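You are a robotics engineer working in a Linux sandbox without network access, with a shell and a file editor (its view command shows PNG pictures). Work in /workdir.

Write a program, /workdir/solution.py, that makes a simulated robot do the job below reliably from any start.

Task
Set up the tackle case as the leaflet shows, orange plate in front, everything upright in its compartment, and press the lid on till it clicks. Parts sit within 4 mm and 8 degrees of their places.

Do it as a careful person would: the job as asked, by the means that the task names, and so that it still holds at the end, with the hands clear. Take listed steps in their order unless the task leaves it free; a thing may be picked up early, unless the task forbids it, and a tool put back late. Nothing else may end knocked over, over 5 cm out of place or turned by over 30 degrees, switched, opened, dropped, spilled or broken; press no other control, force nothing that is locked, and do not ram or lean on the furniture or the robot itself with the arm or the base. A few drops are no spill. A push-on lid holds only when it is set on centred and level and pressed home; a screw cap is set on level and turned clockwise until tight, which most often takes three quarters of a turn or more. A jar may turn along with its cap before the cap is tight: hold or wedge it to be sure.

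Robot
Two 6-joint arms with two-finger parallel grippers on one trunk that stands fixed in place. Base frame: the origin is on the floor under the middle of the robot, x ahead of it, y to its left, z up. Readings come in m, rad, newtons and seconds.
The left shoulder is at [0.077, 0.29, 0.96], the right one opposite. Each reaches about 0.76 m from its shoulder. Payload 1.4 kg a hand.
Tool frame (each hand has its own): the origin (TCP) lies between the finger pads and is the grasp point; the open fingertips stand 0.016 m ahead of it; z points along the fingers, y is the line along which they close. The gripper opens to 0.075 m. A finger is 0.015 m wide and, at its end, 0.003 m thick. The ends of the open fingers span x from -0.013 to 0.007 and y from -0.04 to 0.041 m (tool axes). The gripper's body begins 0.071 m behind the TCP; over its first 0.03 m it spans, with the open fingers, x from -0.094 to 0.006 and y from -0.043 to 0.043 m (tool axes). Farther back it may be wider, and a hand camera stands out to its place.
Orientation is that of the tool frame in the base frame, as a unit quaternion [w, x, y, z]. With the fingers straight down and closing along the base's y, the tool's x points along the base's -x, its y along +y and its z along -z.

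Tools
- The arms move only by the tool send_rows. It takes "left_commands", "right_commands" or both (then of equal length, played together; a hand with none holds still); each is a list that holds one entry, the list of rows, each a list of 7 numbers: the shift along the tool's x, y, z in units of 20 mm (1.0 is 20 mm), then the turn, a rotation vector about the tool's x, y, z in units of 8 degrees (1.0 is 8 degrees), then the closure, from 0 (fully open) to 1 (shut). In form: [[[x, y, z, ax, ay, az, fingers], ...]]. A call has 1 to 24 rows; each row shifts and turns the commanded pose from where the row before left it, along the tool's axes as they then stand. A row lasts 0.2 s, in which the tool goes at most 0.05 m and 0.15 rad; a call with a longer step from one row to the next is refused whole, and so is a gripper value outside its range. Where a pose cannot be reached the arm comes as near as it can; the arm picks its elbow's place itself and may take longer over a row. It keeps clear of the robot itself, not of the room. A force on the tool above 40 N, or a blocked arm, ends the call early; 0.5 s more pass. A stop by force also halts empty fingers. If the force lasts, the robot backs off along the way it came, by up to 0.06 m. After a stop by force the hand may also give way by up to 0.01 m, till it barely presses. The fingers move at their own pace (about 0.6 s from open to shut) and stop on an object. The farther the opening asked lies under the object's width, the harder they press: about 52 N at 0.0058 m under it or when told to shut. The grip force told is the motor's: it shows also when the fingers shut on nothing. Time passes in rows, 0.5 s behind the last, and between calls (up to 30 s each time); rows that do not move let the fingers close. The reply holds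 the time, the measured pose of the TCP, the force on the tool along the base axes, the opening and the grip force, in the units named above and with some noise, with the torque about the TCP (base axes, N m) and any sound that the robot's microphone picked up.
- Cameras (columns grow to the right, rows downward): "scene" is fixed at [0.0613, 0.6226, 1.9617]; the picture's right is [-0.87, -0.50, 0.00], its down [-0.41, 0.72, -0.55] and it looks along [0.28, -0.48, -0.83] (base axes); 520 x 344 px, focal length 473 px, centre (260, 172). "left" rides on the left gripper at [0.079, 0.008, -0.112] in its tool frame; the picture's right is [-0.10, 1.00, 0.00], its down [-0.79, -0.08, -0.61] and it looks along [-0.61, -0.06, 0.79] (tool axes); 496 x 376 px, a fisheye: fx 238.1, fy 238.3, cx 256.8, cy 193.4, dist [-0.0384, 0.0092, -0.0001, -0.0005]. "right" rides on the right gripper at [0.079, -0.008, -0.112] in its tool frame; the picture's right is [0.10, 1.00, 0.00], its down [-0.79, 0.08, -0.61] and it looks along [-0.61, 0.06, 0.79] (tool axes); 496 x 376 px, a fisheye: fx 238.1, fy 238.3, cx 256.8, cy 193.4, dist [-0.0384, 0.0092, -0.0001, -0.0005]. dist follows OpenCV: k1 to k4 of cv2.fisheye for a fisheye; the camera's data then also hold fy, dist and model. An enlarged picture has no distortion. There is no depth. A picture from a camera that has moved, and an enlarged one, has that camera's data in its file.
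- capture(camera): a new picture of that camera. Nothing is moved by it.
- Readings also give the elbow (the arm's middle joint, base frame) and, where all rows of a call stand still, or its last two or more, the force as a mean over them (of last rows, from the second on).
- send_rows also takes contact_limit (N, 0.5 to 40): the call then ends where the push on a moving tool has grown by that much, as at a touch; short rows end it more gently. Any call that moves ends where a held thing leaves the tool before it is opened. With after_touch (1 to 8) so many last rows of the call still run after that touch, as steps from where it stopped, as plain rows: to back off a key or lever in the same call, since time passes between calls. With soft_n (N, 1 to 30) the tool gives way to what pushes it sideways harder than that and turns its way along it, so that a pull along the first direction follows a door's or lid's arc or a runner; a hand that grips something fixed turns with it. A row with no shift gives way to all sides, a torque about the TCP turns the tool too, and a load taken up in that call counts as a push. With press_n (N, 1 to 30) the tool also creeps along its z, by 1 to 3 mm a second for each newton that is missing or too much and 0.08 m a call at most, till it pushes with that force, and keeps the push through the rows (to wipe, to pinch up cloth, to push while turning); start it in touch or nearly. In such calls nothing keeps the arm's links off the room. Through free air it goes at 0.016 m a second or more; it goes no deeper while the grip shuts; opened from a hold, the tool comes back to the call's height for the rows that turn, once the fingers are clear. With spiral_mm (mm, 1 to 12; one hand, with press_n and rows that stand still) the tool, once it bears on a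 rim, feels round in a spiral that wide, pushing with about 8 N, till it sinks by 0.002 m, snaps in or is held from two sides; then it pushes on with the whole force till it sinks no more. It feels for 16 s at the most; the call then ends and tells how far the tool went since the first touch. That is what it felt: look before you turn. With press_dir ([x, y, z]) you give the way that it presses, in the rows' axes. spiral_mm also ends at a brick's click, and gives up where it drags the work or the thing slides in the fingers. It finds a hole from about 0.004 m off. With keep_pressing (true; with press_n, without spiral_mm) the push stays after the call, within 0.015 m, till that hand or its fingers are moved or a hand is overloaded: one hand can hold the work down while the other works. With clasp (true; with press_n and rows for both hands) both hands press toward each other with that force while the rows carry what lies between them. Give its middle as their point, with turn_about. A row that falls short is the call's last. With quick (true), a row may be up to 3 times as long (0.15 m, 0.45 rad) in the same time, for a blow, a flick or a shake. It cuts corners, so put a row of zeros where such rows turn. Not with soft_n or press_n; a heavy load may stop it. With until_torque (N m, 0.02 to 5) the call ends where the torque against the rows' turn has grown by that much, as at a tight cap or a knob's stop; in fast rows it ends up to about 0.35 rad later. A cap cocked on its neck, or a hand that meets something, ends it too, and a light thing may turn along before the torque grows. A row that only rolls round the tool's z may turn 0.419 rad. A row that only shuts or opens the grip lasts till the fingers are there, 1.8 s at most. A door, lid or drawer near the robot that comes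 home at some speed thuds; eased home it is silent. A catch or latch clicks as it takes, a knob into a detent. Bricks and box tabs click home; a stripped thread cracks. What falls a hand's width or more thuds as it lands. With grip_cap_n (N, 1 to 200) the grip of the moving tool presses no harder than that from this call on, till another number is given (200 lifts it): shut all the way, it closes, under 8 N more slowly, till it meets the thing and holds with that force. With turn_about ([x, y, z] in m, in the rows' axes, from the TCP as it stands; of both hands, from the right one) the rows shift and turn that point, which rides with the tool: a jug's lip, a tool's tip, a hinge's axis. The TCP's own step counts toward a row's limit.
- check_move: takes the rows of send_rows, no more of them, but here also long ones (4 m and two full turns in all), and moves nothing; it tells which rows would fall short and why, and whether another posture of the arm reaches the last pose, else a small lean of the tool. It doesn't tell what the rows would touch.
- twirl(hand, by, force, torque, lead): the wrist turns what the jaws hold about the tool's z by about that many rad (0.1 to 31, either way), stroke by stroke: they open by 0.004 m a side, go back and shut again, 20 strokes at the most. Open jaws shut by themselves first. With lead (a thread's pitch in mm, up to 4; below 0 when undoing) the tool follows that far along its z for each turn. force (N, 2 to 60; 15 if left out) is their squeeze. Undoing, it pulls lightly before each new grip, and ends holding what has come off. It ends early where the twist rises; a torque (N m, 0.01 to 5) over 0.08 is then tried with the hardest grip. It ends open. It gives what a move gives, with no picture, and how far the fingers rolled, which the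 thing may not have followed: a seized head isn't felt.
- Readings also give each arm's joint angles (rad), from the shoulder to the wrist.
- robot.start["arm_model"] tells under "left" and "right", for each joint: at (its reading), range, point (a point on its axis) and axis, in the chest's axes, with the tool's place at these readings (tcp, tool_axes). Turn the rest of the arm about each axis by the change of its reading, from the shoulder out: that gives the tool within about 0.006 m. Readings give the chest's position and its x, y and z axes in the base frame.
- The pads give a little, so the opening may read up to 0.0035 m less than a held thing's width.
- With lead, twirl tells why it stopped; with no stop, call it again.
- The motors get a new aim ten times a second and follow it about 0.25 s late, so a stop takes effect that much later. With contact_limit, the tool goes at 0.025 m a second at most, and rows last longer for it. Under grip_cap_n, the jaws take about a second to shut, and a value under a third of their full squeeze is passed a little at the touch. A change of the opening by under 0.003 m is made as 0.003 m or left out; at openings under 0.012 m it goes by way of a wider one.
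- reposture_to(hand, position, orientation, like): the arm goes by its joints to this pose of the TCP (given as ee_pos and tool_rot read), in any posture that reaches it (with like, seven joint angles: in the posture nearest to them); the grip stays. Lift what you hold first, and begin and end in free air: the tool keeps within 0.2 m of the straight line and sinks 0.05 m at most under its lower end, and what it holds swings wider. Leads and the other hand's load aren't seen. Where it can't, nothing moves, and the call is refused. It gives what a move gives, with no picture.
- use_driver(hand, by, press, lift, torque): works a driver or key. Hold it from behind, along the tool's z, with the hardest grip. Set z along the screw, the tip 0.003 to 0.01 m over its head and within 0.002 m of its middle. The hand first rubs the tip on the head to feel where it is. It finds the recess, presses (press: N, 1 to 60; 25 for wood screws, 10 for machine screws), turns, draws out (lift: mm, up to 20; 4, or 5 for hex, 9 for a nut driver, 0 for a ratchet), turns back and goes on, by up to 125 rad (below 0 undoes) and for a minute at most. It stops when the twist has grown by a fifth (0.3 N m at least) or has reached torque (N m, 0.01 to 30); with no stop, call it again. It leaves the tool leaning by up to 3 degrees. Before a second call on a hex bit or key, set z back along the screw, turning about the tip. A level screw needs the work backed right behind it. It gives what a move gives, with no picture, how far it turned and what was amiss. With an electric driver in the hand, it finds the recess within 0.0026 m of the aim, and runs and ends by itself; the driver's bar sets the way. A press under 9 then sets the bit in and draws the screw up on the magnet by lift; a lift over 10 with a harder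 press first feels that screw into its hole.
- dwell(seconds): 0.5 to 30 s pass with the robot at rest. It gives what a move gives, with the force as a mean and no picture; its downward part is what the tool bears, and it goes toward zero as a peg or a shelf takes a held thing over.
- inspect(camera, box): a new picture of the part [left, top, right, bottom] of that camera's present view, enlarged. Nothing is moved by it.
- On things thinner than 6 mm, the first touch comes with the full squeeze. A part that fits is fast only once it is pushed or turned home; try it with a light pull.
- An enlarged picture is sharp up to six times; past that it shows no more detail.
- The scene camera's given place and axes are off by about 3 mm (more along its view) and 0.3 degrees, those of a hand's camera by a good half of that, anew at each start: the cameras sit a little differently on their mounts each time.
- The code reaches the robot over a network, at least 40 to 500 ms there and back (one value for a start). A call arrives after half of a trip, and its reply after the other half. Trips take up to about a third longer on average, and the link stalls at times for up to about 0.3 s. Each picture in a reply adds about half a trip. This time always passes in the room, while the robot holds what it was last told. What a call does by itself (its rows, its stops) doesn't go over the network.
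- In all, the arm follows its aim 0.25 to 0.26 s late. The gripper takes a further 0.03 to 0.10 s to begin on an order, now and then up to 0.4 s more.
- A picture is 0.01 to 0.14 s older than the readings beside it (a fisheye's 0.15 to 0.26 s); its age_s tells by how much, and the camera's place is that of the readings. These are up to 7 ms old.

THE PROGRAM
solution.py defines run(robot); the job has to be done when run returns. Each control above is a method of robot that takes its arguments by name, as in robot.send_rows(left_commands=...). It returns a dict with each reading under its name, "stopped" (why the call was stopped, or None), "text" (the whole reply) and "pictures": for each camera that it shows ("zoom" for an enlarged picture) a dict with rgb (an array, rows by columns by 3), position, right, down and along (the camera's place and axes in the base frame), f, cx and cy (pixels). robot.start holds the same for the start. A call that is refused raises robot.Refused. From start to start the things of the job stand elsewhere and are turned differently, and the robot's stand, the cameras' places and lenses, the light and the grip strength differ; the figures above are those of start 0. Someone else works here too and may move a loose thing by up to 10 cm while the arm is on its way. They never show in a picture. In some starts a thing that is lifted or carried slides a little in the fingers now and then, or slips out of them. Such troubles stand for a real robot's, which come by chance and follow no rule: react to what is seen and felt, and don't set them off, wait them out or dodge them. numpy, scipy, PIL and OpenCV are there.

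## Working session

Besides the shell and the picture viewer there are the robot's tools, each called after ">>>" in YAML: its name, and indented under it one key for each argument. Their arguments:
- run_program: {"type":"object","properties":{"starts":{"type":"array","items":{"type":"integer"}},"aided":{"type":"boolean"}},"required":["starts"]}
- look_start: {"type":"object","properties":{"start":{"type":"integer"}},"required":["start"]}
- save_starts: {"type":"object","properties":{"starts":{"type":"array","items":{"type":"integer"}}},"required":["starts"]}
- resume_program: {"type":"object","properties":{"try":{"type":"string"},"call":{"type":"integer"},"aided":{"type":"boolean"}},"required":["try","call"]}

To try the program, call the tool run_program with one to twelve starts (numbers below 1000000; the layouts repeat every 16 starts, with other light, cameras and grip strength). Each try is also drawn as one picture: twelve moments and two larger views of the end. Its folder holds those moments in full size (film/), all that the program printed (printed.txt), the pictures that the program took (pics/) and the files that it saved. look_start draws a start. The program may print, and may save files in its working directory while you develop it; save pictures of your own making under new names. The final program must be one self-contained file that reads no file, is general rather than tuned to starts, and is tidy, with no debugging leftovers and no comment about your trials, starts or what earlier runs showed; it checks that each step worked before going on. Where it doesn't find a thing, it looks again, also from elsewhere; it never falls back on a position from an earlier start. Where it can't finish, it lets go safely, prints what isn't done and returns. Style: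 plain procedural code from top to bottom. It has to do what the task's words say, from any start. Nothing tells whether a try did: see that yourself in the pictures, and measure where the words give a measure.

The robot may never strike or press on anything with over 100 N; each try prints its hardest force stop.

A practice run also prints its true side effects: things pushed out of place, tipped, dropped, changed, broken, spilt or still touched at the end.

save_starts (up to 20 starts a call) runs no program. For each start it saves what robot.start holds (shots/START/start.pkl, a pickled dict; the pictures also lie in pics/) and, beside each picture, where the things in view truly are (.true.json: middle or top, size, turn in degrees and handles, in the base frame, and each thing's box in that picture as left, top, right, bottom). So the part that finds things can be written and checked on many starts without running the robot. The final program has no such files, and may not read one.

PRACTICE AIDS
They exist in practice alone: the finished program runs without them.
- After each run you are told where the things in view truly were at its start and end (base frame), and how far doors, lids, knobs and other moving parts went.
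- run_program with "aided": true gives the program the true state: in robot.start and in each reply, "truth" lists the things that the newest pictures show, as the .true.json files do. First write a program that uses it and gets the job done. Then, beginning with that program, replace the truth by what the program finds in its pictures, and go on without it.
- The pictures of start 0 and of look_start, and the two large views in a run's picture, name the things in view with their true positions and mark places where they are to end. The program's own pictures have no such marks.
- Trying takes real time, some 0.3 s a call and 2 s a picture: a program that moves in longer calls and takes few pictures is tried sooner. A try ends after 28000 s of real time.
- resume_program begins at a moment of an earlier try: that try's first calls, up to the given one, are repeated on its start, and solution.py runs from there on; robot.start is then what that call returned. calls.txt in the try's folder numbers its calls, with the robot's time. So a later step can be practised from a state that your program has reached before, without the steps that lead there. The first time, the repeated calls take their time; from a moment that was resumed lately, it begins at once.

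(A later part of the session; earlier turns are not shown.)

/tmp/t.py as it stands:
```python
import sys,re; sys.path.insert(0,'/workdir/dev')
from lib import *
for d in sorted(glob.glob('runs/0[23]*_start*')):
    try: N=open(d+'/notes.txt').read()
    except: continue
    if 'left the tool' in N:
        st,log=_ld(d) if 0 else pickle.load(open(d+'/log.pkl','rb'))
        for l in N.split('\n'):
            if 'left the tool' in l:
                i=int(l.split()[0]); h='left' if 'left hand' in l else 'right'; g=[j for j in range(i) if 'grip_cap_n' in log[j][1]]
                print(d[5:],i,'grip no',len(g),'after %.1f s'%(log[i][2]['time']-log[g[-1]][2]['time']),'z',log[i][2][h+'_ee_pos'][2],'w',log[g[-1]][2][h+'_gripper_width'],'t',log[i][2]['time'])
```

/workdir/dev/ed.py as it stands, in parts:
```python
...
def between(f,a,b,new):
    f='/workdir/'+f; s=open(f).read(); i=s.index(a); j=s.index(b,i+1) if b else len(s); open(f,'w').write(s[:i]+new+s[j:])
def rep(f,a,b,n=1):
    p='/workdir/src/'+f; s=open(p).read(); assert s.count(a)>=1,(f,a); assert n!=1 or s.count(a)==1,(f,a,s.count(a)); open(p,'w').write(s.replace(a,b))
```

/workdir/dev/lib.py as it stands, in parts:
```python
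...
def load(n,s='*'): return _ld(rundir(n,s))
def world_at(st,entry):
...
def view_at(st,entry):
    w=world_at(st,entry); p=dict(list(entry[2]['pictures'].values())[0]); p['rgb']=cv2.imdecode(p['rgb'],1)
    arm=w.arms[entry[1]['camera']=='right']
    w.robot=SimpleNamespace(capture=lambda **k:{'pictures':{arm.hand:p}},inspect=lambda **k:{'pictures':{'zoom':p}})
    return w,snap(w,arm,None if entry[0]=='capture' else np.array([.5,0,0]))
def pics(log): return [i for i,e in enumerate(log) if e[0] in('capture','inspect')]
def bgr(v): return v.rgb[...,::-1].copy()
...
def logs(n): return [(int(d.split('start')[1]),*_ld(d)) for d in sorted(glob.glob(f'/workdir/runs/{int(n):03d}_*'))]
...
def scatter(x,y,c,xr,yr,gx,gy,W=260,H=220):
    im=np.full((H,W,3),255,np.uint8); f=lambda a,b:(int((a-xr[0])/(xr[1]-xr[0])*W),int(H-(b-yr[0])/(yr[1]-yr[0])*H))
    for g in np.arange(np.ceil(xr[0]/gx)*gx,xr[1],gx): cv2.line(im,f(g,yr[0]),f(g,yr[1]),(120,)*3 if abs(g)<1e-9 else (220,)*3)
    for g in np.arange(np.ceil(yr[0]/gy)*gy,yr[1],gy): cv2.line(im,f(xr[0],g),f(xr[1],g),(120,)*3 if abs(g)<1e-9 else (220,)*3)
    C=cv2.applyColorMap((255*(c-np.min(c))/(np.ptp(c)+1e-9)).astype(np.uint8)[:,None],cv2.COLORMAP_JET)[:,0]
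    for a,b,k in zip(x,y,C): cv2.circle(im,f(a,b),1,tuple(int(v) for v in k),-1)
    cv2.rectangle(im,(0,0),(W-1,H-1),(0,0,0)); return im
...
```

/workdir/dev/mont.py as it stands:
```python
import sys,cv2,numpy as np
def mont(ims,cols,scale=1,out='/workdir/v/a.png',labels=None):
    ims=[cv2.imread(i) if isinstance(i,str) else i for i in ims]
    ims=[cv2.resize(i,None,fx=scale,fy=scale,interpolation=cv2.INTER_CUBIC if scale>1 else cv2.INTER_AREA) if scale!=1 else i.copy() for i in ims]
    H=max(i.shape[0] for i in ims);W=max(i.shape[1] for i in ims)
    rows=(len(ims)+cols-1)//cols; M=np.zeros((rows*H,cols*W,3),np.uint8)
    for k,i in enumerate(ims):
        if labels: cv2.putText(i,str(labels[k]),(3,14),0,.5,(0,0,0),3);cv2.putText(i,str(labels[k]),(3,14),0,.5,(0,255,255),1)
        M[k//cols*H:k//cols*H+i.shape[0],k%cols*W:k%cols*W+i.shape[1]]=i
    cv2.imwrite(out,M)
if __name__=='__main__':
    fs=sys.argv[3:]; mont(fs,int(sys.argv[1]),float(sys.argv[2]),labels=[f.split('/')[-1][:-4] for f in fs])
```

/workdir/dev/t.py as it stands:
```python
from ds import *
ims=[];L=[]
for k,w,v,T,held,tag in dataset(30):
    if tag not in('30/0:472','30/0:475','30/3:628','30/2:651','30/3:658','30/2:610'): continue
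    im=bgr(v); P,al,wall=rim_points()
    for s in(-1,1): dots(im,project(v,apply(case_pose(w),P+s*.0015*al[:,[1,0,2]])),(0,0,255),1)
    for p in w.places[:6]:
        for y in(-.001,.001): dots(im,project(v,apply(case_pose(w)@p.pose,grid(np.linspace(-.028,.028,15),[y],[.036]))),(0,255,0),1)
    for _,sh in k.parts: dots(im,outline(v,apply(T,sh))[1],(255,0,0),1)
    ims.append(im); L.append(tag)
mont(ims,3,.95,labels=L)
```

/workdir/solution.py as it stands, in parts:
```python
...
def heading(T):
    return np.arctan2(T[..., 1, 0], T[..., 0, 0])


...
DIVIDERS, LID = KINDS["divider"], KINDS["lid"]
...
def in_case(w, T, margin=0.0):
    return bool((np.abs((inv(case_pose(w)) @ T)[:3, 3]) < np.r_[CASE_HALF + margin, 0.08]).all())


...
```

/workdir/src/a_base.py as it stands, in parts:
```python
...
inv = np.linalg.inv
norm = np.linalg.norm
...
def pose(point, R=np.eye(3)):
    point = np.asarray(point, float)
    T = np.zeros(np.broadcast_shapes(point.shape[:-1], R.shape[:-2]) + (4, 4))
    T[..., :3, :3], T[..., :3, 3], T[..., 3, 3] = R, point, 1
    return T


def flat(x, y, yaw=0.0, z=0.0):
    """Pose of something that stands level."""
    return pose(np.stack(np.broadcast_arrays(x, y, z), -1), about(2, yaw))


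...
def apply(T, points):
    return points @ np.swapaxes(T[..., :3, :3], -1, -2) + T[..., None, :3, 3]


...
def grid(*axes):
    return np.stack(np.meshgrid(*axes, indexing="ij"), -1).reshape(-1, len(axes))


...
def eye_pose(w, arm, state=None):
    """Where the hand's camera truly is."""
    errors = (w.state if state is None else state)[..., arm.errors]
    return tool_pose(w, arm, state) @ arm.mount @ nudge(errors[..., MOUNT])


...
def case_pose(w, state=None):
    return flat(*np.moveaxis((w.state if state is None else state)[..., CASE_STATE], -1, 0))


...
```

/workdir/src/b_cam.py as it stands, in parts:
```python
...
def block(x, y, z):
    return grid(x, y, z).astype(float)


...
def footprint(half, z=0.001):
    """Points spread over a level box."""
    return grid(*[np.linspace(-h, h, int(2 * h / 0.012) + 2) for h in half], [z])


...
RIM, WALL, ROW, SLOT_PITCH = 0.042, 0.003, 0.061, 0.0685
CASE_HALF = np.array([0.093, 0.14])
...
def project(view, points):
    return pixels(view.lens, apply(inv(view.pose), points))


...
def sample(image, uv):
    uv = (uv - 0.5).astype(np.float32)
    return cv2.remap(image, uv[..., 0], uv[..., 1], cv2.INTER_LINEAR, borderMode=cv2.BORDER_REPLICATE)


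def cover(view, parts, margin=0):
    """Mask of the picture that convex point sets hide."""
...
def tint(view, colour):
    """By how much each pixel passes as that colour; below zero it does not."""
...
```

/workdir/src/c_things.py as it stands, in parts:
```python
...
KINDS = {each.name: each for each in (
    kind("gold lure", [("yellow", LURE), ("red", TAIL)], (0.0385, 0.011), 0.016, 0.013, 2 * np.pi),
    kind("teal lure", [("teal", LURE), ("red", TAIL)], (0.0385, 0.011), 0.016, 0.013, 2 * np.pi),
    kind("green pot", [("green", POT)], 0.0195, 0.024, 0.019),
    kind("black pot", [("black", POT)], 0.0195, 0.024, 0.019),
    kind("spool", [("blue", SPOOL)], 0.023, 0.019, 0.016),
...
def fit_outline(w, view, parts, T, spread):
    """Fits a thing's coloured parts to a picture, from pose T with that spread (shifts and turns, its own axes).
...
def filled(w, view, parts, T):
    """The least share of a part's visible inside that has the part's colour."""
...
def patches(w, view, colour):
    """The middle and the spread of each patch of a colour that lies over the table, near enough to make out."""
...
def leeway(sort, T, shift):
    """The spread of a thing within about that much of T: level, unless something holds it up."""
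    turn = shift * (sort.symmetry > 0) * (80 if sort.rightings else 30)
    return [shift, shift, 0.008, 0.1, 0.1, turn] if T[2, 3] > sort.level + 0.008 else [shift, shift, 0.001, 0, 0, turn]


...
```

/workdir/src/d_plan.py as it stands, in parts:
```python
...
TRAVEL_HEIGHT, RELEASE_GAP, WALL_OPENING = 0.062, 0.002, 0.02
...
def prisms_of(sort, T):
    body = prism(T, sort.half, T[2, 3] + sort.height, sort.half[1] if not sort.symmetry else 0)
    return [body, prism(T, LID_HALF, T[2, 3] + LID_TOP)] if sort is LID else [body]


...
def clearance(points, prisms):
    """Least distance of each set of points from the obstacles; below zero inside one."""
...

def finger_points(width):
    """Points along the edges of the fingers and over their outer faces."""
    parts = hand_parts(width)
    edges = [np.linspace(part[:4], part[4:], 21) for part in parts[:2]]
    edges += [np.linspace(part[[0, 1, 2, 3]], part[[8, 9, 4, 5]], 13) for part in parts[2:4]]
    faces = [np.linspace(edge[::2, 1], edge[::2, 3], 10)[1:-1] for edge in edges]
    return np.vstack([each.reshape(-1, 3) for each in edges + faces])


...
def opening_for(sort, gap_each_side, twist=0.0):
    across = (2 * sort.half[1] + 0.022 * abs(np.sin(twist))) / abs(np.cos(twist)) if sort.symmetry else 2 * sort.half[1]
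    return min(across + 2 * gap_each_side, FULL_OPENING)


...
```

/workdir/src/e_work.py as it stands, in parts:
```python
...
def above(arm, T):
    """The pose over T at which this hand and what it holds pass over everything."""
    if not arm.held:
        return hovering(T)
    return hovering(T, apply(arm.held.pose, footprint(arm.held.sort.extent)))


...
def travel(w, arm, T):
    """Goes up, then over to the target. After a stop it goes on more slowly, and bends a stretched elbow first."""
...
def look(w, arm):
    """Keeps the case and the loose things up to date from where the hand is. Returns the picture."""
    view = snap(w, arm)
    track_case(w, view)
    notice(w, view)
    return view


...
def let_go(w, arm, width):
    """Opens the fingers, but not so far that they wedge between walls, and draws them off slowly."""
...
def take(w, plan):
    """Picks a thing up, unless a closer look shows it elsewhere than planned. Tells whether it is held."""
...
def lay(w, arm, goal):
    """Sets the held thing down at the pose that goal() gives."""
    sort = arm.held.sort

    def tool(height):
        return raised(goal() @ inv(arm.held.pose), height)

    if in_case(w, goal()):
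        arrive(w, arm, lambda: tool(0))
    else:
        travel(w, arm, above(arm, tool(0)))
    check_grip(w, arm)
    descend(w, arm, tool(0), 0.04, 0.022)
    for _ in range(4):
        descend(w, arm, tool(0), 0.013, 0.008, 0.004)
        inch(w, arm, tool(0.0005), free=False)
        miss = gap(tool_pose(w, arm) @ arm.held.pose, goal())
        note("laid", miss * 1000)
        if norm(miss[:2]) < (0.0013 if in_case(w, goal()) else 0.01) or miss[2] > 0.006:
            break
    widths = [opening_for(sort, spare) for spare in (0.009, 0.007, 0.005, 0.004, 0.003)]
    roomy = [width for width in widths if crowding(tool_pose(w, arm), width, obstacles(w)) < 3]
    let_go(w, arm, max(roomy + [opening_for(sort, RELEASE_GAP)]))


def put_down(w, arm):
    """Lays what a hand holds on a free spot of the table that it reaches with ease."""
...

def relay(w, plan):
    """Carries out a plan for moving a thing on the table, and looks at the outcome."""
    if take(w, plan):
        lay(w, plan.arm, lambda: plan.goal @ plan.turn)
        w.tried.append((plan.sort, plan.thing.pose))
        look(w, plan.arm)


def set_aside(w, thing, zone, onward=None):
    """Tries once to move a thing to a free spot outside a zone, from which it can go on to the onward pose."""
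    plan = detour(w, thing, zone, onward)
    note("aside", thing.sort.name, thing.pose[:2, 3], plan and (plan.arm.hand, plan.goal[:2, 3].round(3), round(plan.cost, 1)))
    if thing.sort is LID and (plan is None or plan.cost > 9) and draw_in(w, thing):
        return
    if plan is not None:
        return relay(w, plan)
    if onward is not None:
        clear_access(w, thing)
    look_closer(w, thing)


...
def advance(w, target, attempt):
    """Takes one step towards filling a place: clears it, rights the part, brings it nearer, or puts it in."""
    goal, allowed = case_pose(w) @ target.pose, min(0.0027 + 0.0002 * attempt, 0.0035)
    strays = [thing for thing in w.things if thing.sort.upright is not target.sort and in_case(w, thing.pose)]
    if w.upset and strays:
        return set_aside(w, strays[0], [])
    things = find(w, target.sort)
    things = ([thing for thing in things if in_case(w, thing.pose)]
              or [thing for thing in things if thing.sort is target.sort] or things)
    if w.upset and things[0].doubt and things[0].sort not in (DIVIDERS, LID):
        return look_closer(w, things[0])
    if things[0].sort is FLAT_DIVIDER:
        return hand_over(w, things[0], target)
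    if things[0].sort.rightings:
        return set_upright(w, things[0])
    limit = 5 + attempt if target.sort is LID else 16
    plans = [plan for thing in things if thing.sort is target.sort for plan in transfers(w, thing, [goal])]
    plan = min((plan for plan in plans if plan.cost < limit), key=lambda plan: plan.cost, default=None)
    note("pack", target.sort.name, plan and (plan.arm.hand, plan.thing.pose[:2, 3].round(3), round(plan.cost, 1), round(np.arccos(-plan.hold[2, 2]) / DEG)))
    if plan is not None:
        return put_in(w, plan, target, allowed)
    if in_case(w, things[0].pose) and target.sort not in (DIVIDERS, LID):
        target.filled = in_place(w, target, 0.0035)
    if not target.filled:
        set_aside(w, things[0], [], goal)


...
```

```bash
cd /workdir; cat > dev/sum.sh <<'E'
#!/bin/sh
for d in /workdir/runs/$1_*; do echo "$(basename $d): snap $(grep -c 'heard: snap' $d/notes.txt) lidtries $(grep -c 'pack lid' $d/notes.txt) slips $(grep -c SLIP $d/notes.txt) aside $(grep -c ' aside ' $d/notes.txt) pull $(grep -c ' pull ' $d/notes.txt) packs $(grep -c ' pack ' $d/notes.txt) stops $(grep -c STOP $d/notes.txt) moved $(grep -c MOVED $d/notes.txt) heard: $(grep -o 'heard: .*' $d/notes.txt | sort | uniq -c | tr '\n' ' ')"; done
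E
chmod +x dev/sum.sh; dev/sum.sh 047; cd runs/047_start134; grep -E "^[0-9]+ (right|closer|pack|aside|handover|STOP|CK|SLIP|width|heard|lid|TEXT)" notes.txt | sed 's/np.float64//g; s/array//g' | cut -c1-130 | tail -50
```

```text
047_start100: snap 1 lidtries 1 slips 0 aside 10 pull 0 packs 26 stops 1 moved 0 heard:       1 heard: snap 
047_start119: snap 1 lidtries 3 slips 0 aside 9 pull 1 packs 26 stops 1 moved 0 heard:       1 heard: snap 
047_start130: snap 1 lidtries 1 slips 1 aside 8 pull 0 packs 24 stops 1 moved 0 heard:       1 heard: snap 
047_start131: snap 1 lidtries 2 slips 0 aside 6 pull 0 packs 20 stops 0 moved 0 heard:       1 heard: snap 
047_start132: snap 1 lidtries 4 slips 0 aside 7 pull 0 packs 24 stops 0 moved 0 heard:       1 heard: snap 
047_start133: snap 1 lidtries 1 slips 0 aside 3 pull 0 packs 20 stops 1 moved 0 heard:       1 heard: snap 
047_start134: snap 0 lidtries 0 slips 0 aside 3 pull 0 packs 31 stops 0 moved 0 heard: 
047_start135: snap 1 lidtries 4 slips 0 aside 10 pull 1 packs 23 stops 0 moved 0 heard:       1 heard: snap 
78 aside yellow bobber [0.395 0.041] ('left', ([0.42 , 0.344]), (0.0))
90 width 0.0252
104 aside teal lure [ 0.4   -0.067] ('right', ([ 0.45 , -0.346]), (0.0))
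117 width 0.0207
161 CK 161
161 pack divider ('right', ([ 0.36 , -0.508]), (0.1), 20)
173 width 0.0015
211 CK 211
211 pack divider ('right', ([ 0.353, -0.476]), (0.1), 20)
223 width 0.0015
246 CK 246
246 pack divider ('right', ([ 0.352, -0.44 ]), (0.1), 20)
258 width 0.0015
282 CK 282
282 pack divider ('right', ([ 0.347, -0.403]), (0.2), 15)
293 width 0.0015
329 CK 329
329 pack divider ('right', ([ 0.343, -0.366]), (0.2), 15)
340 width 0.0015
362 CK 362
362 pack divider ('right', ([ 0.347, -0.328]), (0.3), 15)
373 width 0.0015
395 CK 395
395 pack gold lure ('left', ([0.584, 0.33 ]), (2.5), 30)
408 width 0.0204
430 CK 430
438 pack teal lure ('right', ([ 0.466, -0.342]), (2.2), 0)
452 pack teal lure ('right', ([ 0.465, -0.342]), (2.5), 0)
466 pack teal lure ('right', ([ 0.465, -0.342]), (2.2), 0)
480 pack teal lure ('right', ([ 0.466, -0.341]), (2.8), 0)
494 pack teal lure ('right', ([ 0.466, -0.342]), (2.9), 0)
508 pack teal lure ('right', ([ 0.465, -0.343]), (2.6), 0)
518 pack teal lure ('right', ([ 0.456, -0.378]), (1.8), 20)
532 pack teal lure ('right', ([ 0.465, -0.342]), (2.9), 0)
546 pack teal lure ('right', ([ 0.465, -0.342]), (2.8), 0)
560 pack teal lure ('right', ([ 0.466, -0.342]), (2.6), 0)
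574 pack teal lure ('right', ([ 0.465, -0.343]), (4.2), 10)
588 pack teal lure ('right', ([ 0.466, -0.342]), (2.8), 0)
602 pack teal lure ('right', ([ 0.465, -0.342]), (3.2), 0)
616 pack teal lure ('right', ([ 0.465, -0.342]), (2.2), 0)
630 pack teal lure ('right', ([ 0.465, -0.343]), (3.1), 0)
644 pack teal lure ('right', ([ 0.466, -0.343]), (3.5), 10)
658 pack teal lure ('right', ([ 0.465, -0.343]), (2.2), 0)
672 pack teal lure ('right', ([ 0.466, -0.341]), (3.1), 0)
686 pack teal lure ('right', ([ 0.465, -0.343]), (3.1), 0)
700 pack teal lure ('right', ([ 0.466, -0.343]), (3.9), 10)
714 pack teal lure ('right', ([ 0.465, -0.342]), (4.0), 15)
728 pack teal lure ('right', ([ 0.466, -0.342]), (4.9), 15)
742 pack teal lure ('right', ([ 0.465, -0.343]), (4.1), 0)
756 pack teal lure ('right', ([ 0.466, -0.343]), (5.0), 0)
```

View /workdir/runs/047_start134/film.png

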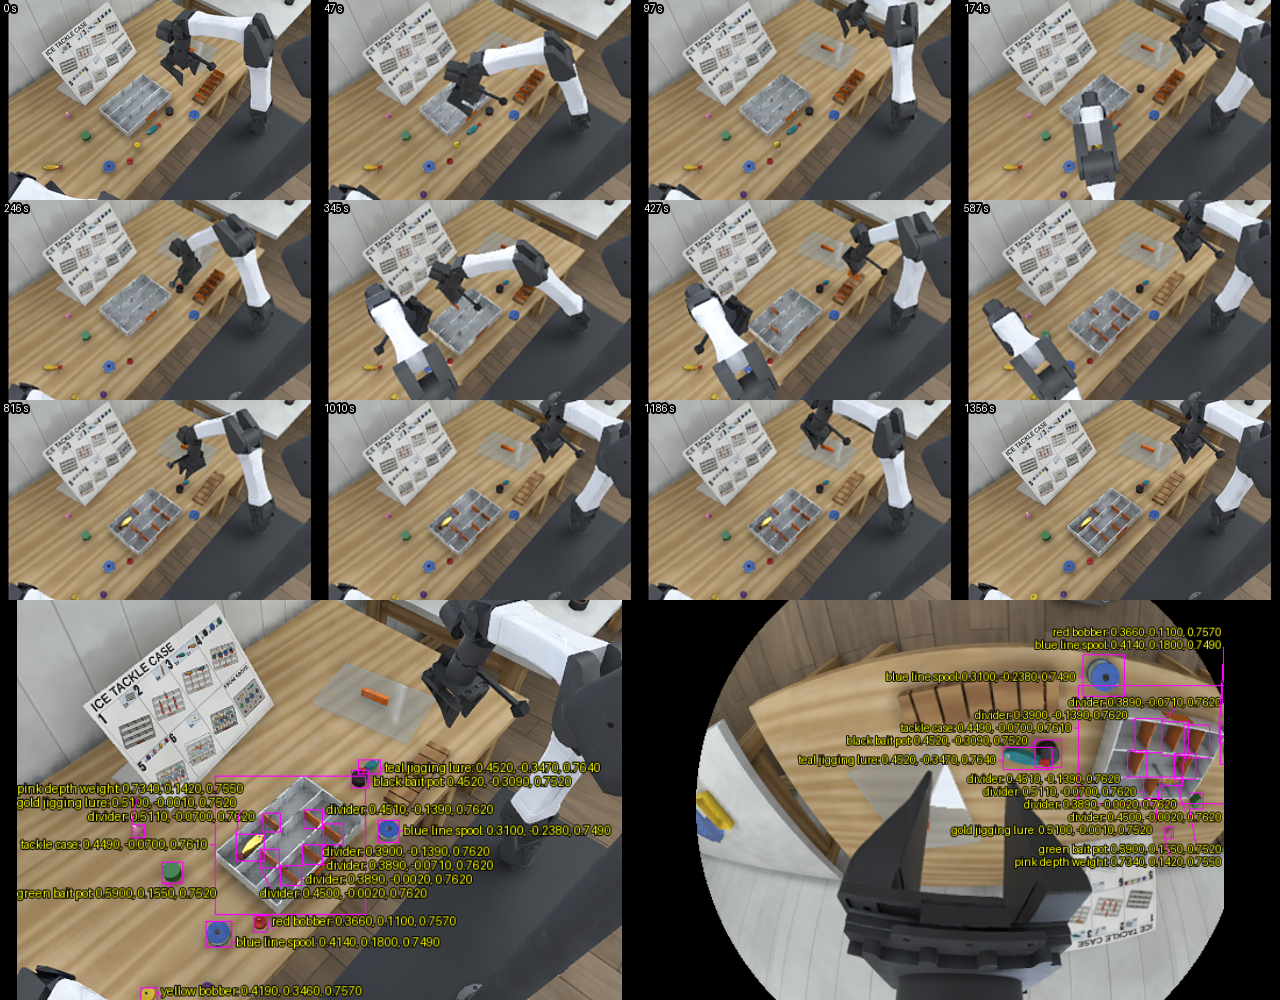

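```bash
cd /workdir/runs/047_start134; sed -n 1,45p notes.txt | sed 's/np.float64//g; s/array//g' | cut -c1-130; cat /workdir/dev/sh2.py; cd /workdir; cat > /tmp/a.py <<'E'
from lib import *
st,log=load(47,134)
for i in pics(log):
    if 45<i<135:
        w=world_at(st,log[i]); print(i,log[i][0],log[i][1]['camera'],[(t.sort.name,t.pose[:2,3].round(3)) for t in w.things if 'black' in t.sort.name])
E
cd dev; cp /tmp/a.py t.py; python3 t.py
```

```text
13 calibrated [1.2 0.7]
25 calibrated [1.4 1.4]
53 missing [] 17 6 0.281
53 stand [ 0.547 -0.106 -0.01 ] [ 0.445 -0.07   0.   ]
53 aside black pot [ 0.407 -0.18 ] ('right', ([ 0.45 , -0.316]), (0.0))
57 measure 0.95 1 0.18
60 measure 0.97 1 0.22
63 sunk [-0.9  0.  -0.5  0.4 -3.1 -0.6]
64 width 0.0377
67 measure 1 0.71 0.61
67 grip [0.5 0.2 0.1 1.5 0.4 0.4]
73 laid [ 0.9 -0.   0.8  1.3 -0.5 -0.8]
76 up 0.057 [ -5.   -0.  -17.8]
78 aside yellow bobber [0.395 0.041] ('left', ([0.42 , 0.344]), (0.0))
83 measure 1 1 0.96
86 measure 0.98 1 0.98
89 sunk [ 1.6 -0.6  1.1  1.4 11.8 -2.8]
90 width 0.0252
93 measure 0.98 0.55 0.97
93 grip [ 0.667  0.146 -0.314  0.294 -0.937  0.96 ]
99 laid [ 1.  -0.1  1.7 -0.3 -4.5 -1. ]
102 up 0.045 [ -6.7  -0.3 -18.6]
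104 aside teal lure [ 0.4   -0.067] ('right', ([ 0.45 , -0.346]), (0.0))
110 measure 0.9 0.86 0.98
113 measure 0.94 0.83 0.97
116 sunk [-0.6 -0.1 -0.4  4.4  1.7  2.4]
117 width 0.0207
121 measure 0.99 0.61 0.93
121 grip [ 0.2  0.2  0.9 -0.5 -0.7 -3.9]
127 laid [ 2.2 -0.9  9.9 -7.8 -3.2  0.4]
130 up 0.04 [ -4.4   0.2 -14.9]
132 stroke right [-0.03  -0.035] 11 11
146 up 0.02 [ -1.8  -0.1 -15.8]
148 case [ 0.455 -0.073 -0.019]
148 stroke right [-0.03   0.033] 11 11
159 up 0.02 [ -1.9  -0.2 -16.6]
161 case [ 0.452 -0.071  0.001]
161 CK 161
161 pack divider ('right', ([ 0.36 , -0.508]), (0.1), 20)
166 measure 0.85 1 0.5
169 measure 0.93 1 0.57
172 sunk [0.9 0.2 0.  0.6 0.6 4.9]
173 width 0.0015
184 measure 0.97 0.77 1
184 watched [ 0.3 -0.   0.3 -0.  -3.7 -0. ]
from lib import *
# sh2.py run scale cols start:idx[r] ...
n,scale,cols=sys.argv[1],float(sys.argv[2]),int(sys.argv[3]); ims=[]; L=[]; C={}
for arg in sys.argv[4:]:
    s,a=arg.split(':')
    if s not in C: C[s]=load(n,s)
    st,log=C[s]; P=pics(log)
    i=max(p for p in P if p<int(a.rstrip('r'))); w,v=view_at(st,log[i]); im=bgr(v)
    if not a.endswith('r'):
        items=[(t.sort,t.pose) for t in w.things]+[(x.held.sort,tool_pose(w,x)@x.held.pose) for x in w.arms if x.held]
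        for sort,T in items:
            for _,shape in sort.parts:
                if apply(inv(v.pose),apply(T,shape))[:,2].min()>.02: dots(im,outline(v,apply(T,shape))[1],(0,255,0))
        dots(im,project(v,apply(case_pose(w),rim_points()[0])),(0,0,255))
    ims.append(im); L.append(f'{s}:{i+1}')
mont(ims,cols,scale,labels=L)
46 capture right [('black pot', array([ 0.407, -0.179]))]
48 capture right [('black pot', array([ 0.407, -0.179]))]
50 capture right [('black pot', array([ 0.407, -0.179]))]
52 capture right [('black pot', array([ 0.407, -0.179]))]
55 capture right [('black pot', array([ 0.407, -0.18 ]))]
56 inspect right [('black pot', array([ 0.407, -0.18 ]))]
59 inspect right [('black pot', array([ 0.407, -0.179]))]
66 inspect right []
77 capture right []
81 capture left []
82 inspect left []
85 inspect left []
92 inspect left []
103 capture left []
108 capture right []
109 inspect right []
112 inspect right []
120 inspect right []
131 capture right []
```

```bash
cd /workdir; cat src/b_cam.py | sed -n 1,175p
```

```text
# ---------------------------------------------------------------- shapes

def block(x, y, z):
    return grid(x, y, z).astype(float)


def turned(*profile):
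    """Points of a round body, from (radius, height) pairs."""
    return np.array([[r * np.cos(a), r * np.sin(a), z] for r, z in profile for a in np.arange(0, 360, 15) * DEG])


def mirrored(heights, *profile):
    """Points of a prism that is symmetric about x, from (x, half width) pairs."""
    return np.array([[x, side * y, z] for x, y in profile for side in (-1, 1) for z in heights])


def footprint(half, z=0.001):
    """Points spread over a level box."""
    return grid(*[np.linspace(-h, h, int(2 * h / 0.012) + 2) for h in half], [z])


def hand_parts(width):
    """The hand as convex point sets in the tool frame: two lower fingers, two upper ones, body, camera."""
    lower = [(0.006, 0.016, 0.003), (-0.005, 0.016, 0.003), (0.007, -0.024, 0.010), (-0.045, -0.024, 0.010)]
    upper = lower[2:] + [(-0.094, -0.05, 0.022), (-0.094, -0.071, 0.022), (0.007, -0.071, 0.022)]
    parts = [np.array([[x, side * (width / 2 + y), z] for x, z, thick in profile for y in (0, thick)])
             for profile in (lower, upper) for side in (-1, 1)]
    camera = [(0.101, -0.123), (0.088, -0.106), (0.084, -0.136), (0.0, -0.11), (0.0, -0.15)]
    return parts + [block([-0.094, 0.007], [-0.045, 0.045], [-0.17, -0.068]),
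                    np.array([[x, y, z] for x, z in camera for y in (-0.02, 0.02)])]


RIM, WALL, ROW, SLOT_PITCH = 0.042, 0.003, 0.061, 0.0685
CASE_HALF = np.array([0.093, 0.14])


def rim_points():
    """Points along the top of the case's walls, the walls' directions there, and each point's wall."""
    long_walls = grid(ROW * np.arange(-1.5, 2), np.linspace(-0.132, 0.132, 45))
    across = grid(ROW * np.arange(-1, 2), np.linspace(-0.024, 0.024, 11)).sum(1)
    ends = grid([WALL / 2 - CASE_HALF[1], CASE_HALF[1] - WALL / 2], across)[:, ::-1]
    wall = np.repeat(np.arange(6), [45] * 4 + [33] * 2)
    return np.c_[np.vstack([long_walls, ends]), RIM - 0.0008 - 0.001 * np.isin(wall, (1, 2))], np.eye(3)[(wall < 4) * 1], wall


# ---------------------------------------------------------------- pictures

WOOD = np.array([5.13, 4.92, 4.57])


def pixels(lens, points):
    """Pixels of points in the camera's frame."""
    sideways, depth = points[..., :2], points[..., 2:]
    if lens.get("model") != "fisheye":
        return [lens["cx"], lens["cy"]] + lens["f"] * sideways / np.maximum(depth, 1e-3)
    radius = norm(sideways, axis=-1, keepdims=True) + 1e-12
    angle = np.minimum(np.arctan2(radius, depth), 1.6)
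    angle = angle * np.polyval([*lens["dist"][::-1], 1], angle ** 2)
    return [lens["cx"], lens["cy"]] + sideways / radius * angle * [lens["f"], lens["fy"]]


def project(view, points):
    return pixels(view.lens, apply(inv(view.pose), points))


def on_level(view, uv, height):
    """Where the rays through pixels meet a level plane."""
    lens = view.lens
    plane = (uv - [lens["cx"], lens["cy"]]) / [lens["f"], lens.get("fy", lens["f"])]
    if lens.get("model") == "fisheye":
        radius = angle = norm(plane, axis=-1, keepdims=True) + 1e-12
        for _ in range(4):
            angle = radius / np.polyval([*lens["dist"][::-1], 1], angle ** 2)
        plane = plane / radius * np.tan(np.minimum(angle, 1.5))
    rays = np.concatenate([plane, np.ones_like(plane[..., :1])], -1) @ view.pose[:3, :3].T
    return view.pose[:3, 3] + rays * (height - view.pose[2, 3]) / np.minimum(rays[..., 2:], -1e-3)


def sample(image, uv):
    uv = (uv - 0.5).astype(np.float32)
    return cv2.remap(image, uv[..., 0], uv[..., 1], cv2.INTER_LINEAR, borderMode=cv2.BORDER_REPLICATE)


def cover(view, parts, margin=0):
    """Mask of the picture that convex point sets hide."""
    mask = np.zeros(view.rgb.shape[:2], np.uint8)
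    for part in parts:
        edges = np.linspace(part[:, None], part[None], 5).reshape(-1, 3) if len(part) < 20 else part
        corners = np.clip(project(view, edges), -3000, 3000).astype(np.int32)
        cv2.fillConvexPoly(mask, cv2.convexHull(corners), 1)
    return cv2.dilate(mask, np.ones((2 * margin + 1,) * 2, np.uint8))


def snap(w, arm, target=None, radius=0.05):
    """A picture from a hand's camera; with a target point, an enlarged one of that radius around it."""
    if target is None:
        picture = w.robot.capture(camera=arm.hand)["pictures"][arm.hand]
    else:
        seen = apply(inv(eye_pose(w, arm)), target[None])[0]
        half = min(arm.lens["f"] * radius / norm(seen), 150)
        middle = np.clip(pixels(arm.lens, seen), half, np.array(arm.lens["rgb"].shape[1::-1]) - half)
        box = [int(v) for v in (*(middle - half), *(middle + half))]
        picture = w.robot.inspect(camera=arm.hand, box=box)["pictures"]["zoom"]
    note_posture(w, arm, arm.q, camera_pose(picture) @ inv(arm.mount))
    view = SimpleNamespace(arm=arm, lens=picture, rgb=picture["rgb"], pose=eye_pose(w, arm), tints={})
    view.log = np.log(cv2.GaussianBlur(view.rgb.astype(np.float32), (0, 0), 0.6) + 4) - np.float32(arm.cast)
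    in_the_way = []
    for each in w.arms:
        parts = hand_parts(each.width)[:5 if each is arm else 6]
        if each.held and target is None:
            parts += [apply(each.held.pose, shape) for _, shape in each.held.sort.parts if shape is not CLEAR_PLATE]
        parts = [apply(tool_pose(w, each), part) for part in parts]
        in_the_way += [part for part in parts if each is arm or apply(inv(view.pose), part)[:, 2].min() > 0.02]
    view.blind = cover(view, in_the_way, int(picture["f"] / 100))
    if target is None:
        v, u = np.indices(view.blind.shape)
        view.blind[np.hypot(u - picture["cx"], v - picture["cy"]) > 1.01 * picture["f"]] = 1
    view.blind[:2] = view.blind[-2:] = view.blind[:, :2] = view.blind[:, -2:] = 1
    return view


def tint(view, colour):
    """By how much each pixel passes as that colour; below zero it does not."""
    if colour not in view.tints:
        red, green, blue = np.moveaxis(view.log, 2, 0)
        a, b = red - green, blue - green
        margins = {
            "red": lambda: [a - 0.68, b + 0.5],
            "pink": lambda: [2 * (a - 0.32), 0.78 - a, 2 * (b + 0.13), 2 * (0.3 - b), red - 4.4],
            "purple": lambda: [2 * (a - 0.06), b - 0.2],
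            "blue": lambda: [2 * (-0.08 - a), b - 0.2],
            "teal": lambda: [-0.25 - a, b + 0.28, 0.28 - b],
            "green": lambda: [-0.17 - a, -0.27 - b],
            "yellow": lambda: [np.maximum(-0.62 - b, np.minimum(-0.3 - b, 3 * (0.1 - a))), 2 * (0.29 - 0.22 * b - a), a + 0.1],
            "orange": lambda: [2 * (a - 0.5), 2 * (a - 0.29 + 0.22 * b), -0.5 - b],
            "black": lambda: [4.45 - red, 2 * (0.33 - a), 2 * (a + 0.2), 2 * (0.24 - b)],
            "grey": lambda: [2 * (0.37 - np.abs(a - b)), 2 * (0.22 - np.abs(a)), red - 4.0],
            "wood": lambda: [a - 0.12, 0.34 - a, -0.22 - b, b + 0.6, red - 4.5],
        }
        view.tints[colour] = np.min(margins[colour](), 0)
    return view.tints[colour]


def balance(w, arm):
    """Finds a camera's colour cast from the wooden table under it."""
    view = snap(w, arm)
    uv = project(view, grid(np.arange(0.38, 0.75, 0.01), np.arange(-0.55, 0.55, 0.01), [0]))[:, None]
    colours = sample(view.log, uv)[sample(view.blind, uv) == 0]
    arm.cast = np.median(colours[colours[:, 0] - colours[:, 2] > 0.3], 0) - WOOD


def table_edge(views):
    """How far ahead the table begins: there the colour along its plane turns warm and bright."""
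    xs, steps = np.arange(0.2, 0.44, 0.003), []
    points = grid(xs, np.arange(-0.4, 0.41, 0.02), [0]).reshape(len(xs), -1, 3)
    for view in views:
        uv = project(view, points)
        warmth, seen = sample(view.log, uv) @ [2, 0, -1], sample(view.blind, uv) == 0
        steps.append(np.clip(warmth[3:] - warmth[:-3], -0.3, 0.3) * seen[3:] * seen[:-3])
    return xs[np.hstack(steps).sum(1).argmax() + 2]


def seat_camera(w, arm, views):
    """Finds how the camera sits on the hand, from where the open fingertips show in several pictures."""
    light = np.exp(np.median([view.log[..., 0] for view in views], 0))
    tips = np.array([[0.0052, side * (arm.width / 2 + 0.0018), 0.015] for side in (-1, 1)])
    found = []
    for u, v in pixels(arm.lens, apply(inv(arm.mount), tips)).astype(int) - 12:
        window = light[v:v + 24, u:u + 24]
        dark, bright = np.percentile(window, 5), np.median(window[:4])
        finger = np.clip(2 * (bright - window) / max(bright - dark, 1) - 0.5, 0, 1)
        labels = ndimage.label(finger > 0.1)[0]
        finger *= labels == labels[-1, finger[-1].argmax()]
        rows = finger.sum(1) + 1e-6
        tip = finger * np.clip((14 - np.cumsum(rows)) / rows + 1, 0, 1)[:, None] + 1e-9
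```

```bash
cd /workdir/dev; cat > t.py <<'E'
from lib import *
st,log=load(47,134)
ims=[]
for i in (77,108,131,160):
    i=max(p for p in pics(log) if p<=i and log[p][0]=='capture')
    w,v=view_at(st,log[i]); w.edge=.28
    s=KINDS['black pot']; T=flat(.45,-.311)
    uv=project(v,T[None,:3,3])[0]; print(i,uv,[(m.round(),) for m,_ in patches(w,v,'black')])
    T2,ag,iv=fit_outline(w,v,s.parts,T,leeway(s,T,.003)); print(T2[:3,3],ag,iv,filled(w,v,s.parts,T2))
    im=bgr(v); m=(tint(v,'black')>0); im2=im.copy(); im2[m]=(0,255,0); im2[v.blind>0]//=2
    x,y=np.clip(uv.astype(int)-50,0,[396,276]); ims+= [cv2.resize(a[y:y+100,x:x+100],None,fx=3,fy=3,interpolation=0) for a in (im,im2)]
mont(ims,4,1)
E
python3 t.py
```

```text
77 [267.457 110.946] [(array([260., 113.]),), (array([143., 236.]),), (array([368., 251.]),)]
[ 0.452 -0.317 -0.   ] 1.0 1.0 0.1846590909090909
108 [ 163.24  -152.095] [(array([185.,  57.]),), (array([110.,  98.]),), (array([259.,  95.]),), (array([ 63., 111.]),), (array([ 34., 119.]),), (array([ 94., 161.]),), (array([169., 194.]),), (array([124., 192.]),), (array([158., 234.]),)]
[ 0.45  -0.311  0.   ] 0.0 0.0 0.5
131 [261.608  69.759] [(array([265.,  76.]),), (array([167., 110.]),), (array([164., 236.]),), (array([352., 252.]),)]
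[ 0.452 -0.311  0.   ] 0.8809523809523809 1.0 0.9464285714285714
160 [ 256.957 -163.296] [(array([108.,  10.]),), (array([364.,  18.]),), (array([180.,  93.]),), (array([111.,  94.]),), (array([345., 114.]),), (array([189., 155.]),), (array([319., 174.]),), (array([150., 200.]),), (array([190., 226.]),), (array([258., 210.]),), (array([330., 251.]),), (array([248., 250.]),)]
[ 0.45  -0.311  0.   ] 0.0 0.0 0.5
```

View /workdir/v/a.png

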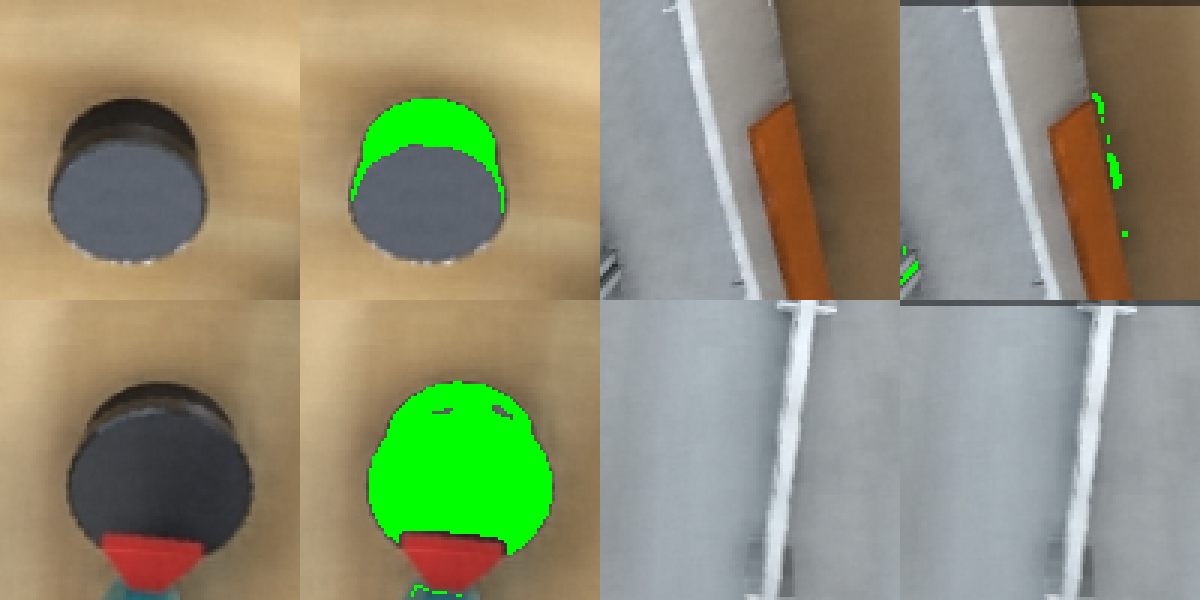

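```bash
cd /workdir; cat runs/04[27]_*/notes.txt runs/036_*/notes.txt | grep " laid " | sed 's/\[/ /; s/\]/ /' | awk '{print int($5+0.5)}' | sort -n | uniq -c | tr '\n' ';'; echo; grep -E "^(43|44|45)[0-9] " runs/047_start134/notes.txt | cut -c1-100; cd dev; cat > t.py <<'E'
from lib import *
rows=[];floor=[]
for n in (47,42,36):
  for s,st,log in logs(n):
    for i in pics(log)[::2]:
        d=pickle.loads(log[i][2]['world']); 
        Ts=[T for nme,T in d['things'] if nme=='black pot']
        w=None
        if Ts:
            w=world_at(st,log[i]); arm=w.arms[log[i][1]['camera']=='right']; E=eye_pose(w,arm); p=apply(inv(E),Ts[0][None,:3,3])[0]
            if p[2]<.03 or norm(p)>.35 or norm(p[:2])/p[2]>1.2: continue
            w,v=view_at(st,log[i]); pts=apply(Ts[0],grid([-.007,0,.007],[-.007,0,.007],[.024])); uv=project(v,pts)[:,None]
            if sample(v.blind,uv).any(): continue
            c=np.median(sample(v.log,uv)[:,0],0); rows.append([s,i,c[0],c[0]-c[1],c[2]-c[1]])
        if i%7==0 and log[i][0]=='capture' and i>100:
            w,v=view_at(st,log[i]); pts=apply(case_pose(w),grid(np.linspace(-.085,.085,12),np.linspace(-.13,.13,16),[.02])); uv=project(v,pts)[:,None]
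            c=sample(v.log,uv)[sample(v.blind,uv)==0]; floor+=list(np.c_[c[:,0],c[:,0]-c[:,1],c[:,2]-c[:,1]])
R=np.array(rows); F=np.array(floor); np.savez('/tmp/bl.npz',R=R,F=F)
print(len(R),np.percentile(R[:,2],[5,50,75,90,95,99,100]))
a=scatter(R[:,2],R[:,4],R[:,3],(3,5.5),(-.4,.4),.5,.1,500,400); F=F[np.abs(F[:,1])<.25][::3]
b=scatter(F[:,0],F[:,2],F[:,1],(3,5.5),(-.4,.4),.5,.1,500,400)
mont([a,b],2,1)
E
python3 t.py
```

```text
      1 -1;    199 0;    144 1;     93 2;     36 3;      8 4;      5 5;      2 6;      1 7;      1 9;      1 10;      1 48;
430 measure 0.95 0.87 0.93
430 in place gold lure [-0.091 -0.619 -0.748  0.     0.     0.691] [ 0.  -1.  -0.3  0. ]
430 CK 430
438 pack teal lure ('right', array([ 0.466, -0.342]), np.float64(2.2), 0)
443 measure 0.13 0.88 0.4
452 pack teal lure ('right', array([ 0.465, -0.342]), np.float64(2.5), 0)
457 measure 0.15 0.87 0.4
198 [3.899 4.114 4.212 4.336 4.458 4.71  5.052]
```

View /workdir/v/a.png

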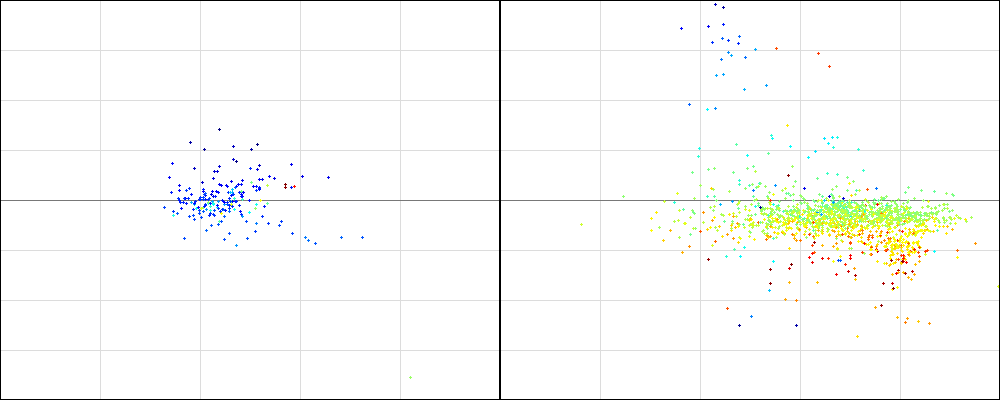

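```bash
cd /workdir; for f in runs/04[27]_*/notes.txt runs/036_*/notes.txt; do grep -B3 -A3 " laid " $f | sed 's/np.float64//g; s/array//g' | awk -v f=$f '{l[NR]=$0} END{for(i=1;i<=NR;i++){s=l[i]; if(s~/ laid /){gsub(/\[/," ",s); gsub(/\]/," ",s); split(s,a," "); if(a[5]>4.5){print f; for(j=i-1;j<=i+3;j++) print "   " substr(l[j],1,110)}}}}'; done; grep -A25 SLIP runs/047_start130/notes.txt | grep -E "^[0-9]+ (right|closer|pack|aside|handover|STOP|CK|SLIP)" | sed 's/np.float64//g; s/array//g' | cut -c1-120;  grep -B6 SLIP runs/047_start130/notes.txt | cut -c1-140
```

```text
runs/042_start109/notes.txt
   539 laid [  1.4   1.1   1.8   3.3 -10.6   0.6]
   543 laid [ 0.8  0.9  5.6  0.3 -6.2 -0.7]
   546 up 0.03 [ -9.9  -0.6 -13.6]
   552 measure 0.99 0.89 0.97
   552 in place gold lure [-0.9  1.5 -0.4 -0.  -0.  -2. ] [-1.   1.9  0.3  0. ]
runs/047_start119/notes.txt
   596 grip [-5.1  0.7 -2.2  0.2  0.1  0. ]
   602 laid [ 1.7 -1.2  6.1 -1.2 -7.5 -1.9]
   605 up 0.056 [ -6.1  -0.3 -16.7]
   609 measure 0.37 1 0.82
   612 measure 1 1 0.85
runs/047_start132/notes.txt
   516 grip [-0.1  0.2  0.4 -1.9  2.4 -0.6]
   522 laid [ 1.4  1.9  4.6  4.3 -4.4  0.3]
   526 laid [  2.8   2.5   5.1   7.1 -10.1  -0.6]
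   530 laid [ 0.9  0.7  1.2  3.9 -6.2 -0.5]
   533 up 0.05 [-11.    3.  -18.2]
runs/047_start132/notes.txt
   522 laid [ 1.4  1.9  4.6  4.3 -4.4  0.3]
   526 laid [  2.8   2.5   5.1   7.1 -10.1  -0.6]
   530 laid [ 0.9  0.7  1.2  3.9 -6.2 -0.5]
   533 up 0.05 [-11.    3.  -18.2]
   539 measure 0.99 1 0.85
runs/047_start134/notes.txt
   121 grip [ 0.2  0.2  0.9 -0.5 -0.7 -3.9]
   127 laid [ 2.2 -0.9  9.9 -7.8 -3.2  0.4]
   130 up 0.04 [ -4.4   0.2 -14.9]
   132 stroke right [-0.03  -0.035] 11 11
   146 up 0.02 [ -1.8  -0.1 -15.8]
runs/036_start66/notes.txt
   957 grip [ 0.2 -0.1  0.4 -0.1  0.8  5.2]
   963 laid [ 1.8 -0.1  4.9  0.1 -5.1 -0.3]
   966 up 0.032 [-12.7   0.5 -20. ]
   968 pack lid ('right', ([ 0.515, -0.355]), (0.4), 20)
   972 measure 0.75 0.75 1
runs/036_start66/notes.txt
   1019 grip [ 1.  -0.1  1.2 -1.  -0.4  8.5]
   1025 laid [ 1.4  0.3  5.1  3.8 -5.2  1. ]
   1028 up 0.032 [ -8.9   0.4 -16.7]
   1030 pack lid ('right', ([ 0.518, -0.355]), (0.9), 20)
   1034 measure 0.77 0.76 1
runs/036_start68/notes.txt
   902 grip [-1.9 -0.5 -5.4 -1.  -0.4 -0.7]
   908 laid [-49.5   3.9   9.3   6.4  33.2  -4.5]
   911 up 0.032 [-1.9  0.9 -4.5]
   
   
runs/036_start71/notes.txt
   223 grip [  0.9  -1.4   1.2  -2.   -0.1 -59.1]
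   226 laid [  0.4   0.4  47.6   1.3  10.1 -49.6]
   229 up 0.02 [-1.3  0.2 -2.9]
   
   
runs/036_start77/notes.txt
   1050 laid [-84.6  32.2  -2.   16.3  48.2  -2.3]
   1054 laid [-77.4  29.4   7.2   0.8  22.9   0.9]
   1057 up 0.032 [-4.2  4.  -7.4]
   
   
493 SLIP [0.564 0.341 0.078]
502 closer [('teal lure', (0.97))]
502 pack teal lure ('left', ([0.505, 0.383]), (3.5), 20)
533 CK 533
536 closer [('green pot', (0.98))]
536 pack green pot ('left', ([0.503, 0.337]), (1.0), 15)
479 pack teal lure ('left', array([0.591, 0.438]), np.float64(4.8), 35)
484 measure 0.99 0.81 0.96
487 measure 0.99 0.8 0.95
490 sunk [ 2.   1.8  2.  -0.6  7.2  3.3]
491 width 0.0204
492 STOP stopped in row 10 (left hand): the held thing left the tool; the commanded pose is now the measured one
493 SLIP [0.564 0.341 0.078]
```

```bash
cd /workdir; cat dev/ed.py; cat dev/res.py; cat > /tmp/e1.py <<'E'
import sys; sys.path.insert(0,'/workdir/dev')
from ed import *
rep('b_cam.py','''    view.blind[:2] = view.blind[-2:]''','''    view.case = cover(view, [apply(case_pose(w), block(*np.outer(CASE_HALF, [-1, 1]), [0, RIM]))], 2)
    view.blind[:2] = view.blind[-2:]''')
rep('b_cam.py','''            "black": lambda: [4.45 - red, 2 * (0.33 - a), 2 * (a + 0.2), 2 * (0.24 - b)],''',
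'''            "black": lambda: [np.maximum(4.45 - red, np.minimum(4.85 - red, 2 * (b + 0.12)) - view.case),
                              2 * (0.33 - a), 2 * (a + 0.2), 2 * (0.24 - b)],''')
rep('e_work.py','''    let_go(w, arm, max(roomy + [opening_for(sort, RELEASE_GAP)]))
''','''    let_go(w, arm, max(roomy + [opening_for(sort, RELEASE_GAP)]))
    if not in_case(w, goal()) and not sort.rightings:
        w.things.append(SimpleNamespace(sort=sort, pose=flat(*goal()[:2, 3], heading(goal())), doubt=1.0, merit=0.5))
''')
between('src/e_work.py','def relay(w, plan):','def set_aside','''def relay(w, plan):
    """Carries out a plan for moving a thing on the table, unless the spot has been taken meanwhile."""
    arm, goal = plan.arm, plan.goal @ plan.turn
    if take(w, plan):
        travel(w, arm, above(arm, goal @ inv(arm.held.pose)))
        look(w, arm)
        if touching(w, plan.sort, goal):
            put_down(w, arm)
        else:
            lay(w, arm, lambda: goal)
        w.tried.append((plan.sort, plan.thing.pose))
        look(w, arm)


''')
rep('d_plan.py','''def finger_points(width):''','''def touching(w, sort, T):
    """The other small parts that a thing at pose T would touch, or nearly."""
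    parts = [thing for thing in w.things if thing.pose is not T and thing.sort not in (DIVIDERS, LID)]
    return [thing for thing in parts if clearance(apply(T, footprint(sort.extent)), prisms_of(thing.sort, thing.pose)) < 0.005]


def finger_points(width):''')
rep('e_work.py','''    if w.upset and things[0].doubt and''','''    props = touching(w, things[0].sort, things[0].pose)
    if props and attempt % 3 == 2:
        return set_aside(w, props[0], [])
    if w.upset and things[0].doubt and''')
E
python3 /tmp/e1.py; python3 dev/res.py 47:134:430; tail -8 solution.py
```

```text
def sub(f,a,b,c=1):
    f='/workdir/'+f; s=open(f).read(); assert a in s,(f,a); open(f,'w').write(s.replace(a,b,c))
def between(f,a,b,new):
    f='/workdir/'+f; s=open(f).read(); i=s.index(a); j=s.index(b,i+1) if b else len(s); open(f,'w').write(s[:i]+new+s[j:])
def rep(f,a,b,n=1):
    p='/workdir/src/'+f; s=open(p).read(); assert s.count(a)>=1,(f,a); assert n!=1 or s.count(a)==1,(f,a,s.count(a)); open(p,'w').write(s.replace(a,b))
# res.py run:start:call ... [+xfile] -> solution.py that resumes from whichever of these checkpoints matches
import sys,os; from lib import *
out=[]; X=[a[1:] for a in sys.argv[1:] if a[0]=='+']
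for a in sys.argv[1:]:
    if a[0]=='+': continue
    n,s,c=a.split(':'); d=rundir(n,s); f=f'{d}/ck{c}.key'
    if not os.path.exists(f):
        log=pickle.load(open(d+'/log.pkl','rb'))[1]; r=[e[2] for e in log[:int(c)] if 'left_joint angles' in e[2]][-1]
        open(f,'w').write(repr([r['time']/300]+list(r['left_joint angles'])+list(r['right_joint angles'])))
    out.append((f'{d}/ck{c}.pkl',eval(open(f).read())))
open('/tmp/xres.py','w').write(f'''
CKS={out!r}
def resumed(robot):
    r=robot.start; k=np.r_[r['time']/300,r['left_joint angles'],r['right_joint angles']]
    w=restore(robot,min(CKS,key=lambda c:norm(k-c[1]))[0])
    for name,value in vars(FRESH()).items(): vars(w).setdefault(name,value)
    return w
def FRESH(): return SimpleNamespace(upset=False)
def exp(robot):
    w=resumed(robot); globals()['begin']=lambda r:w; globals()['set_up_case']=lambda w:None; _run(robot)
''')
os.system('/workdir/dev/mk.sh /tmp/xres.py '+' '.join(X))
def resumed(robot):
    r=robot.start; k=np.r_[r['time']/300,r['left_joint angles'],r['right_joint angles']]
    w=restore(robot,min(CKS,key=lambda c:norm(k-c[1]))[0])
    for name,value in vars(FRESH()).items(): vars(w).setdefault(name,value)
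    return w
def FRESH(): return SimpleNamespace(upset=False)
def exp(robot):
    w=resumed(robot); globals()['begin']=lambda r:w; globals()['set_up_case']=lambda w:None; _run(robot)
```

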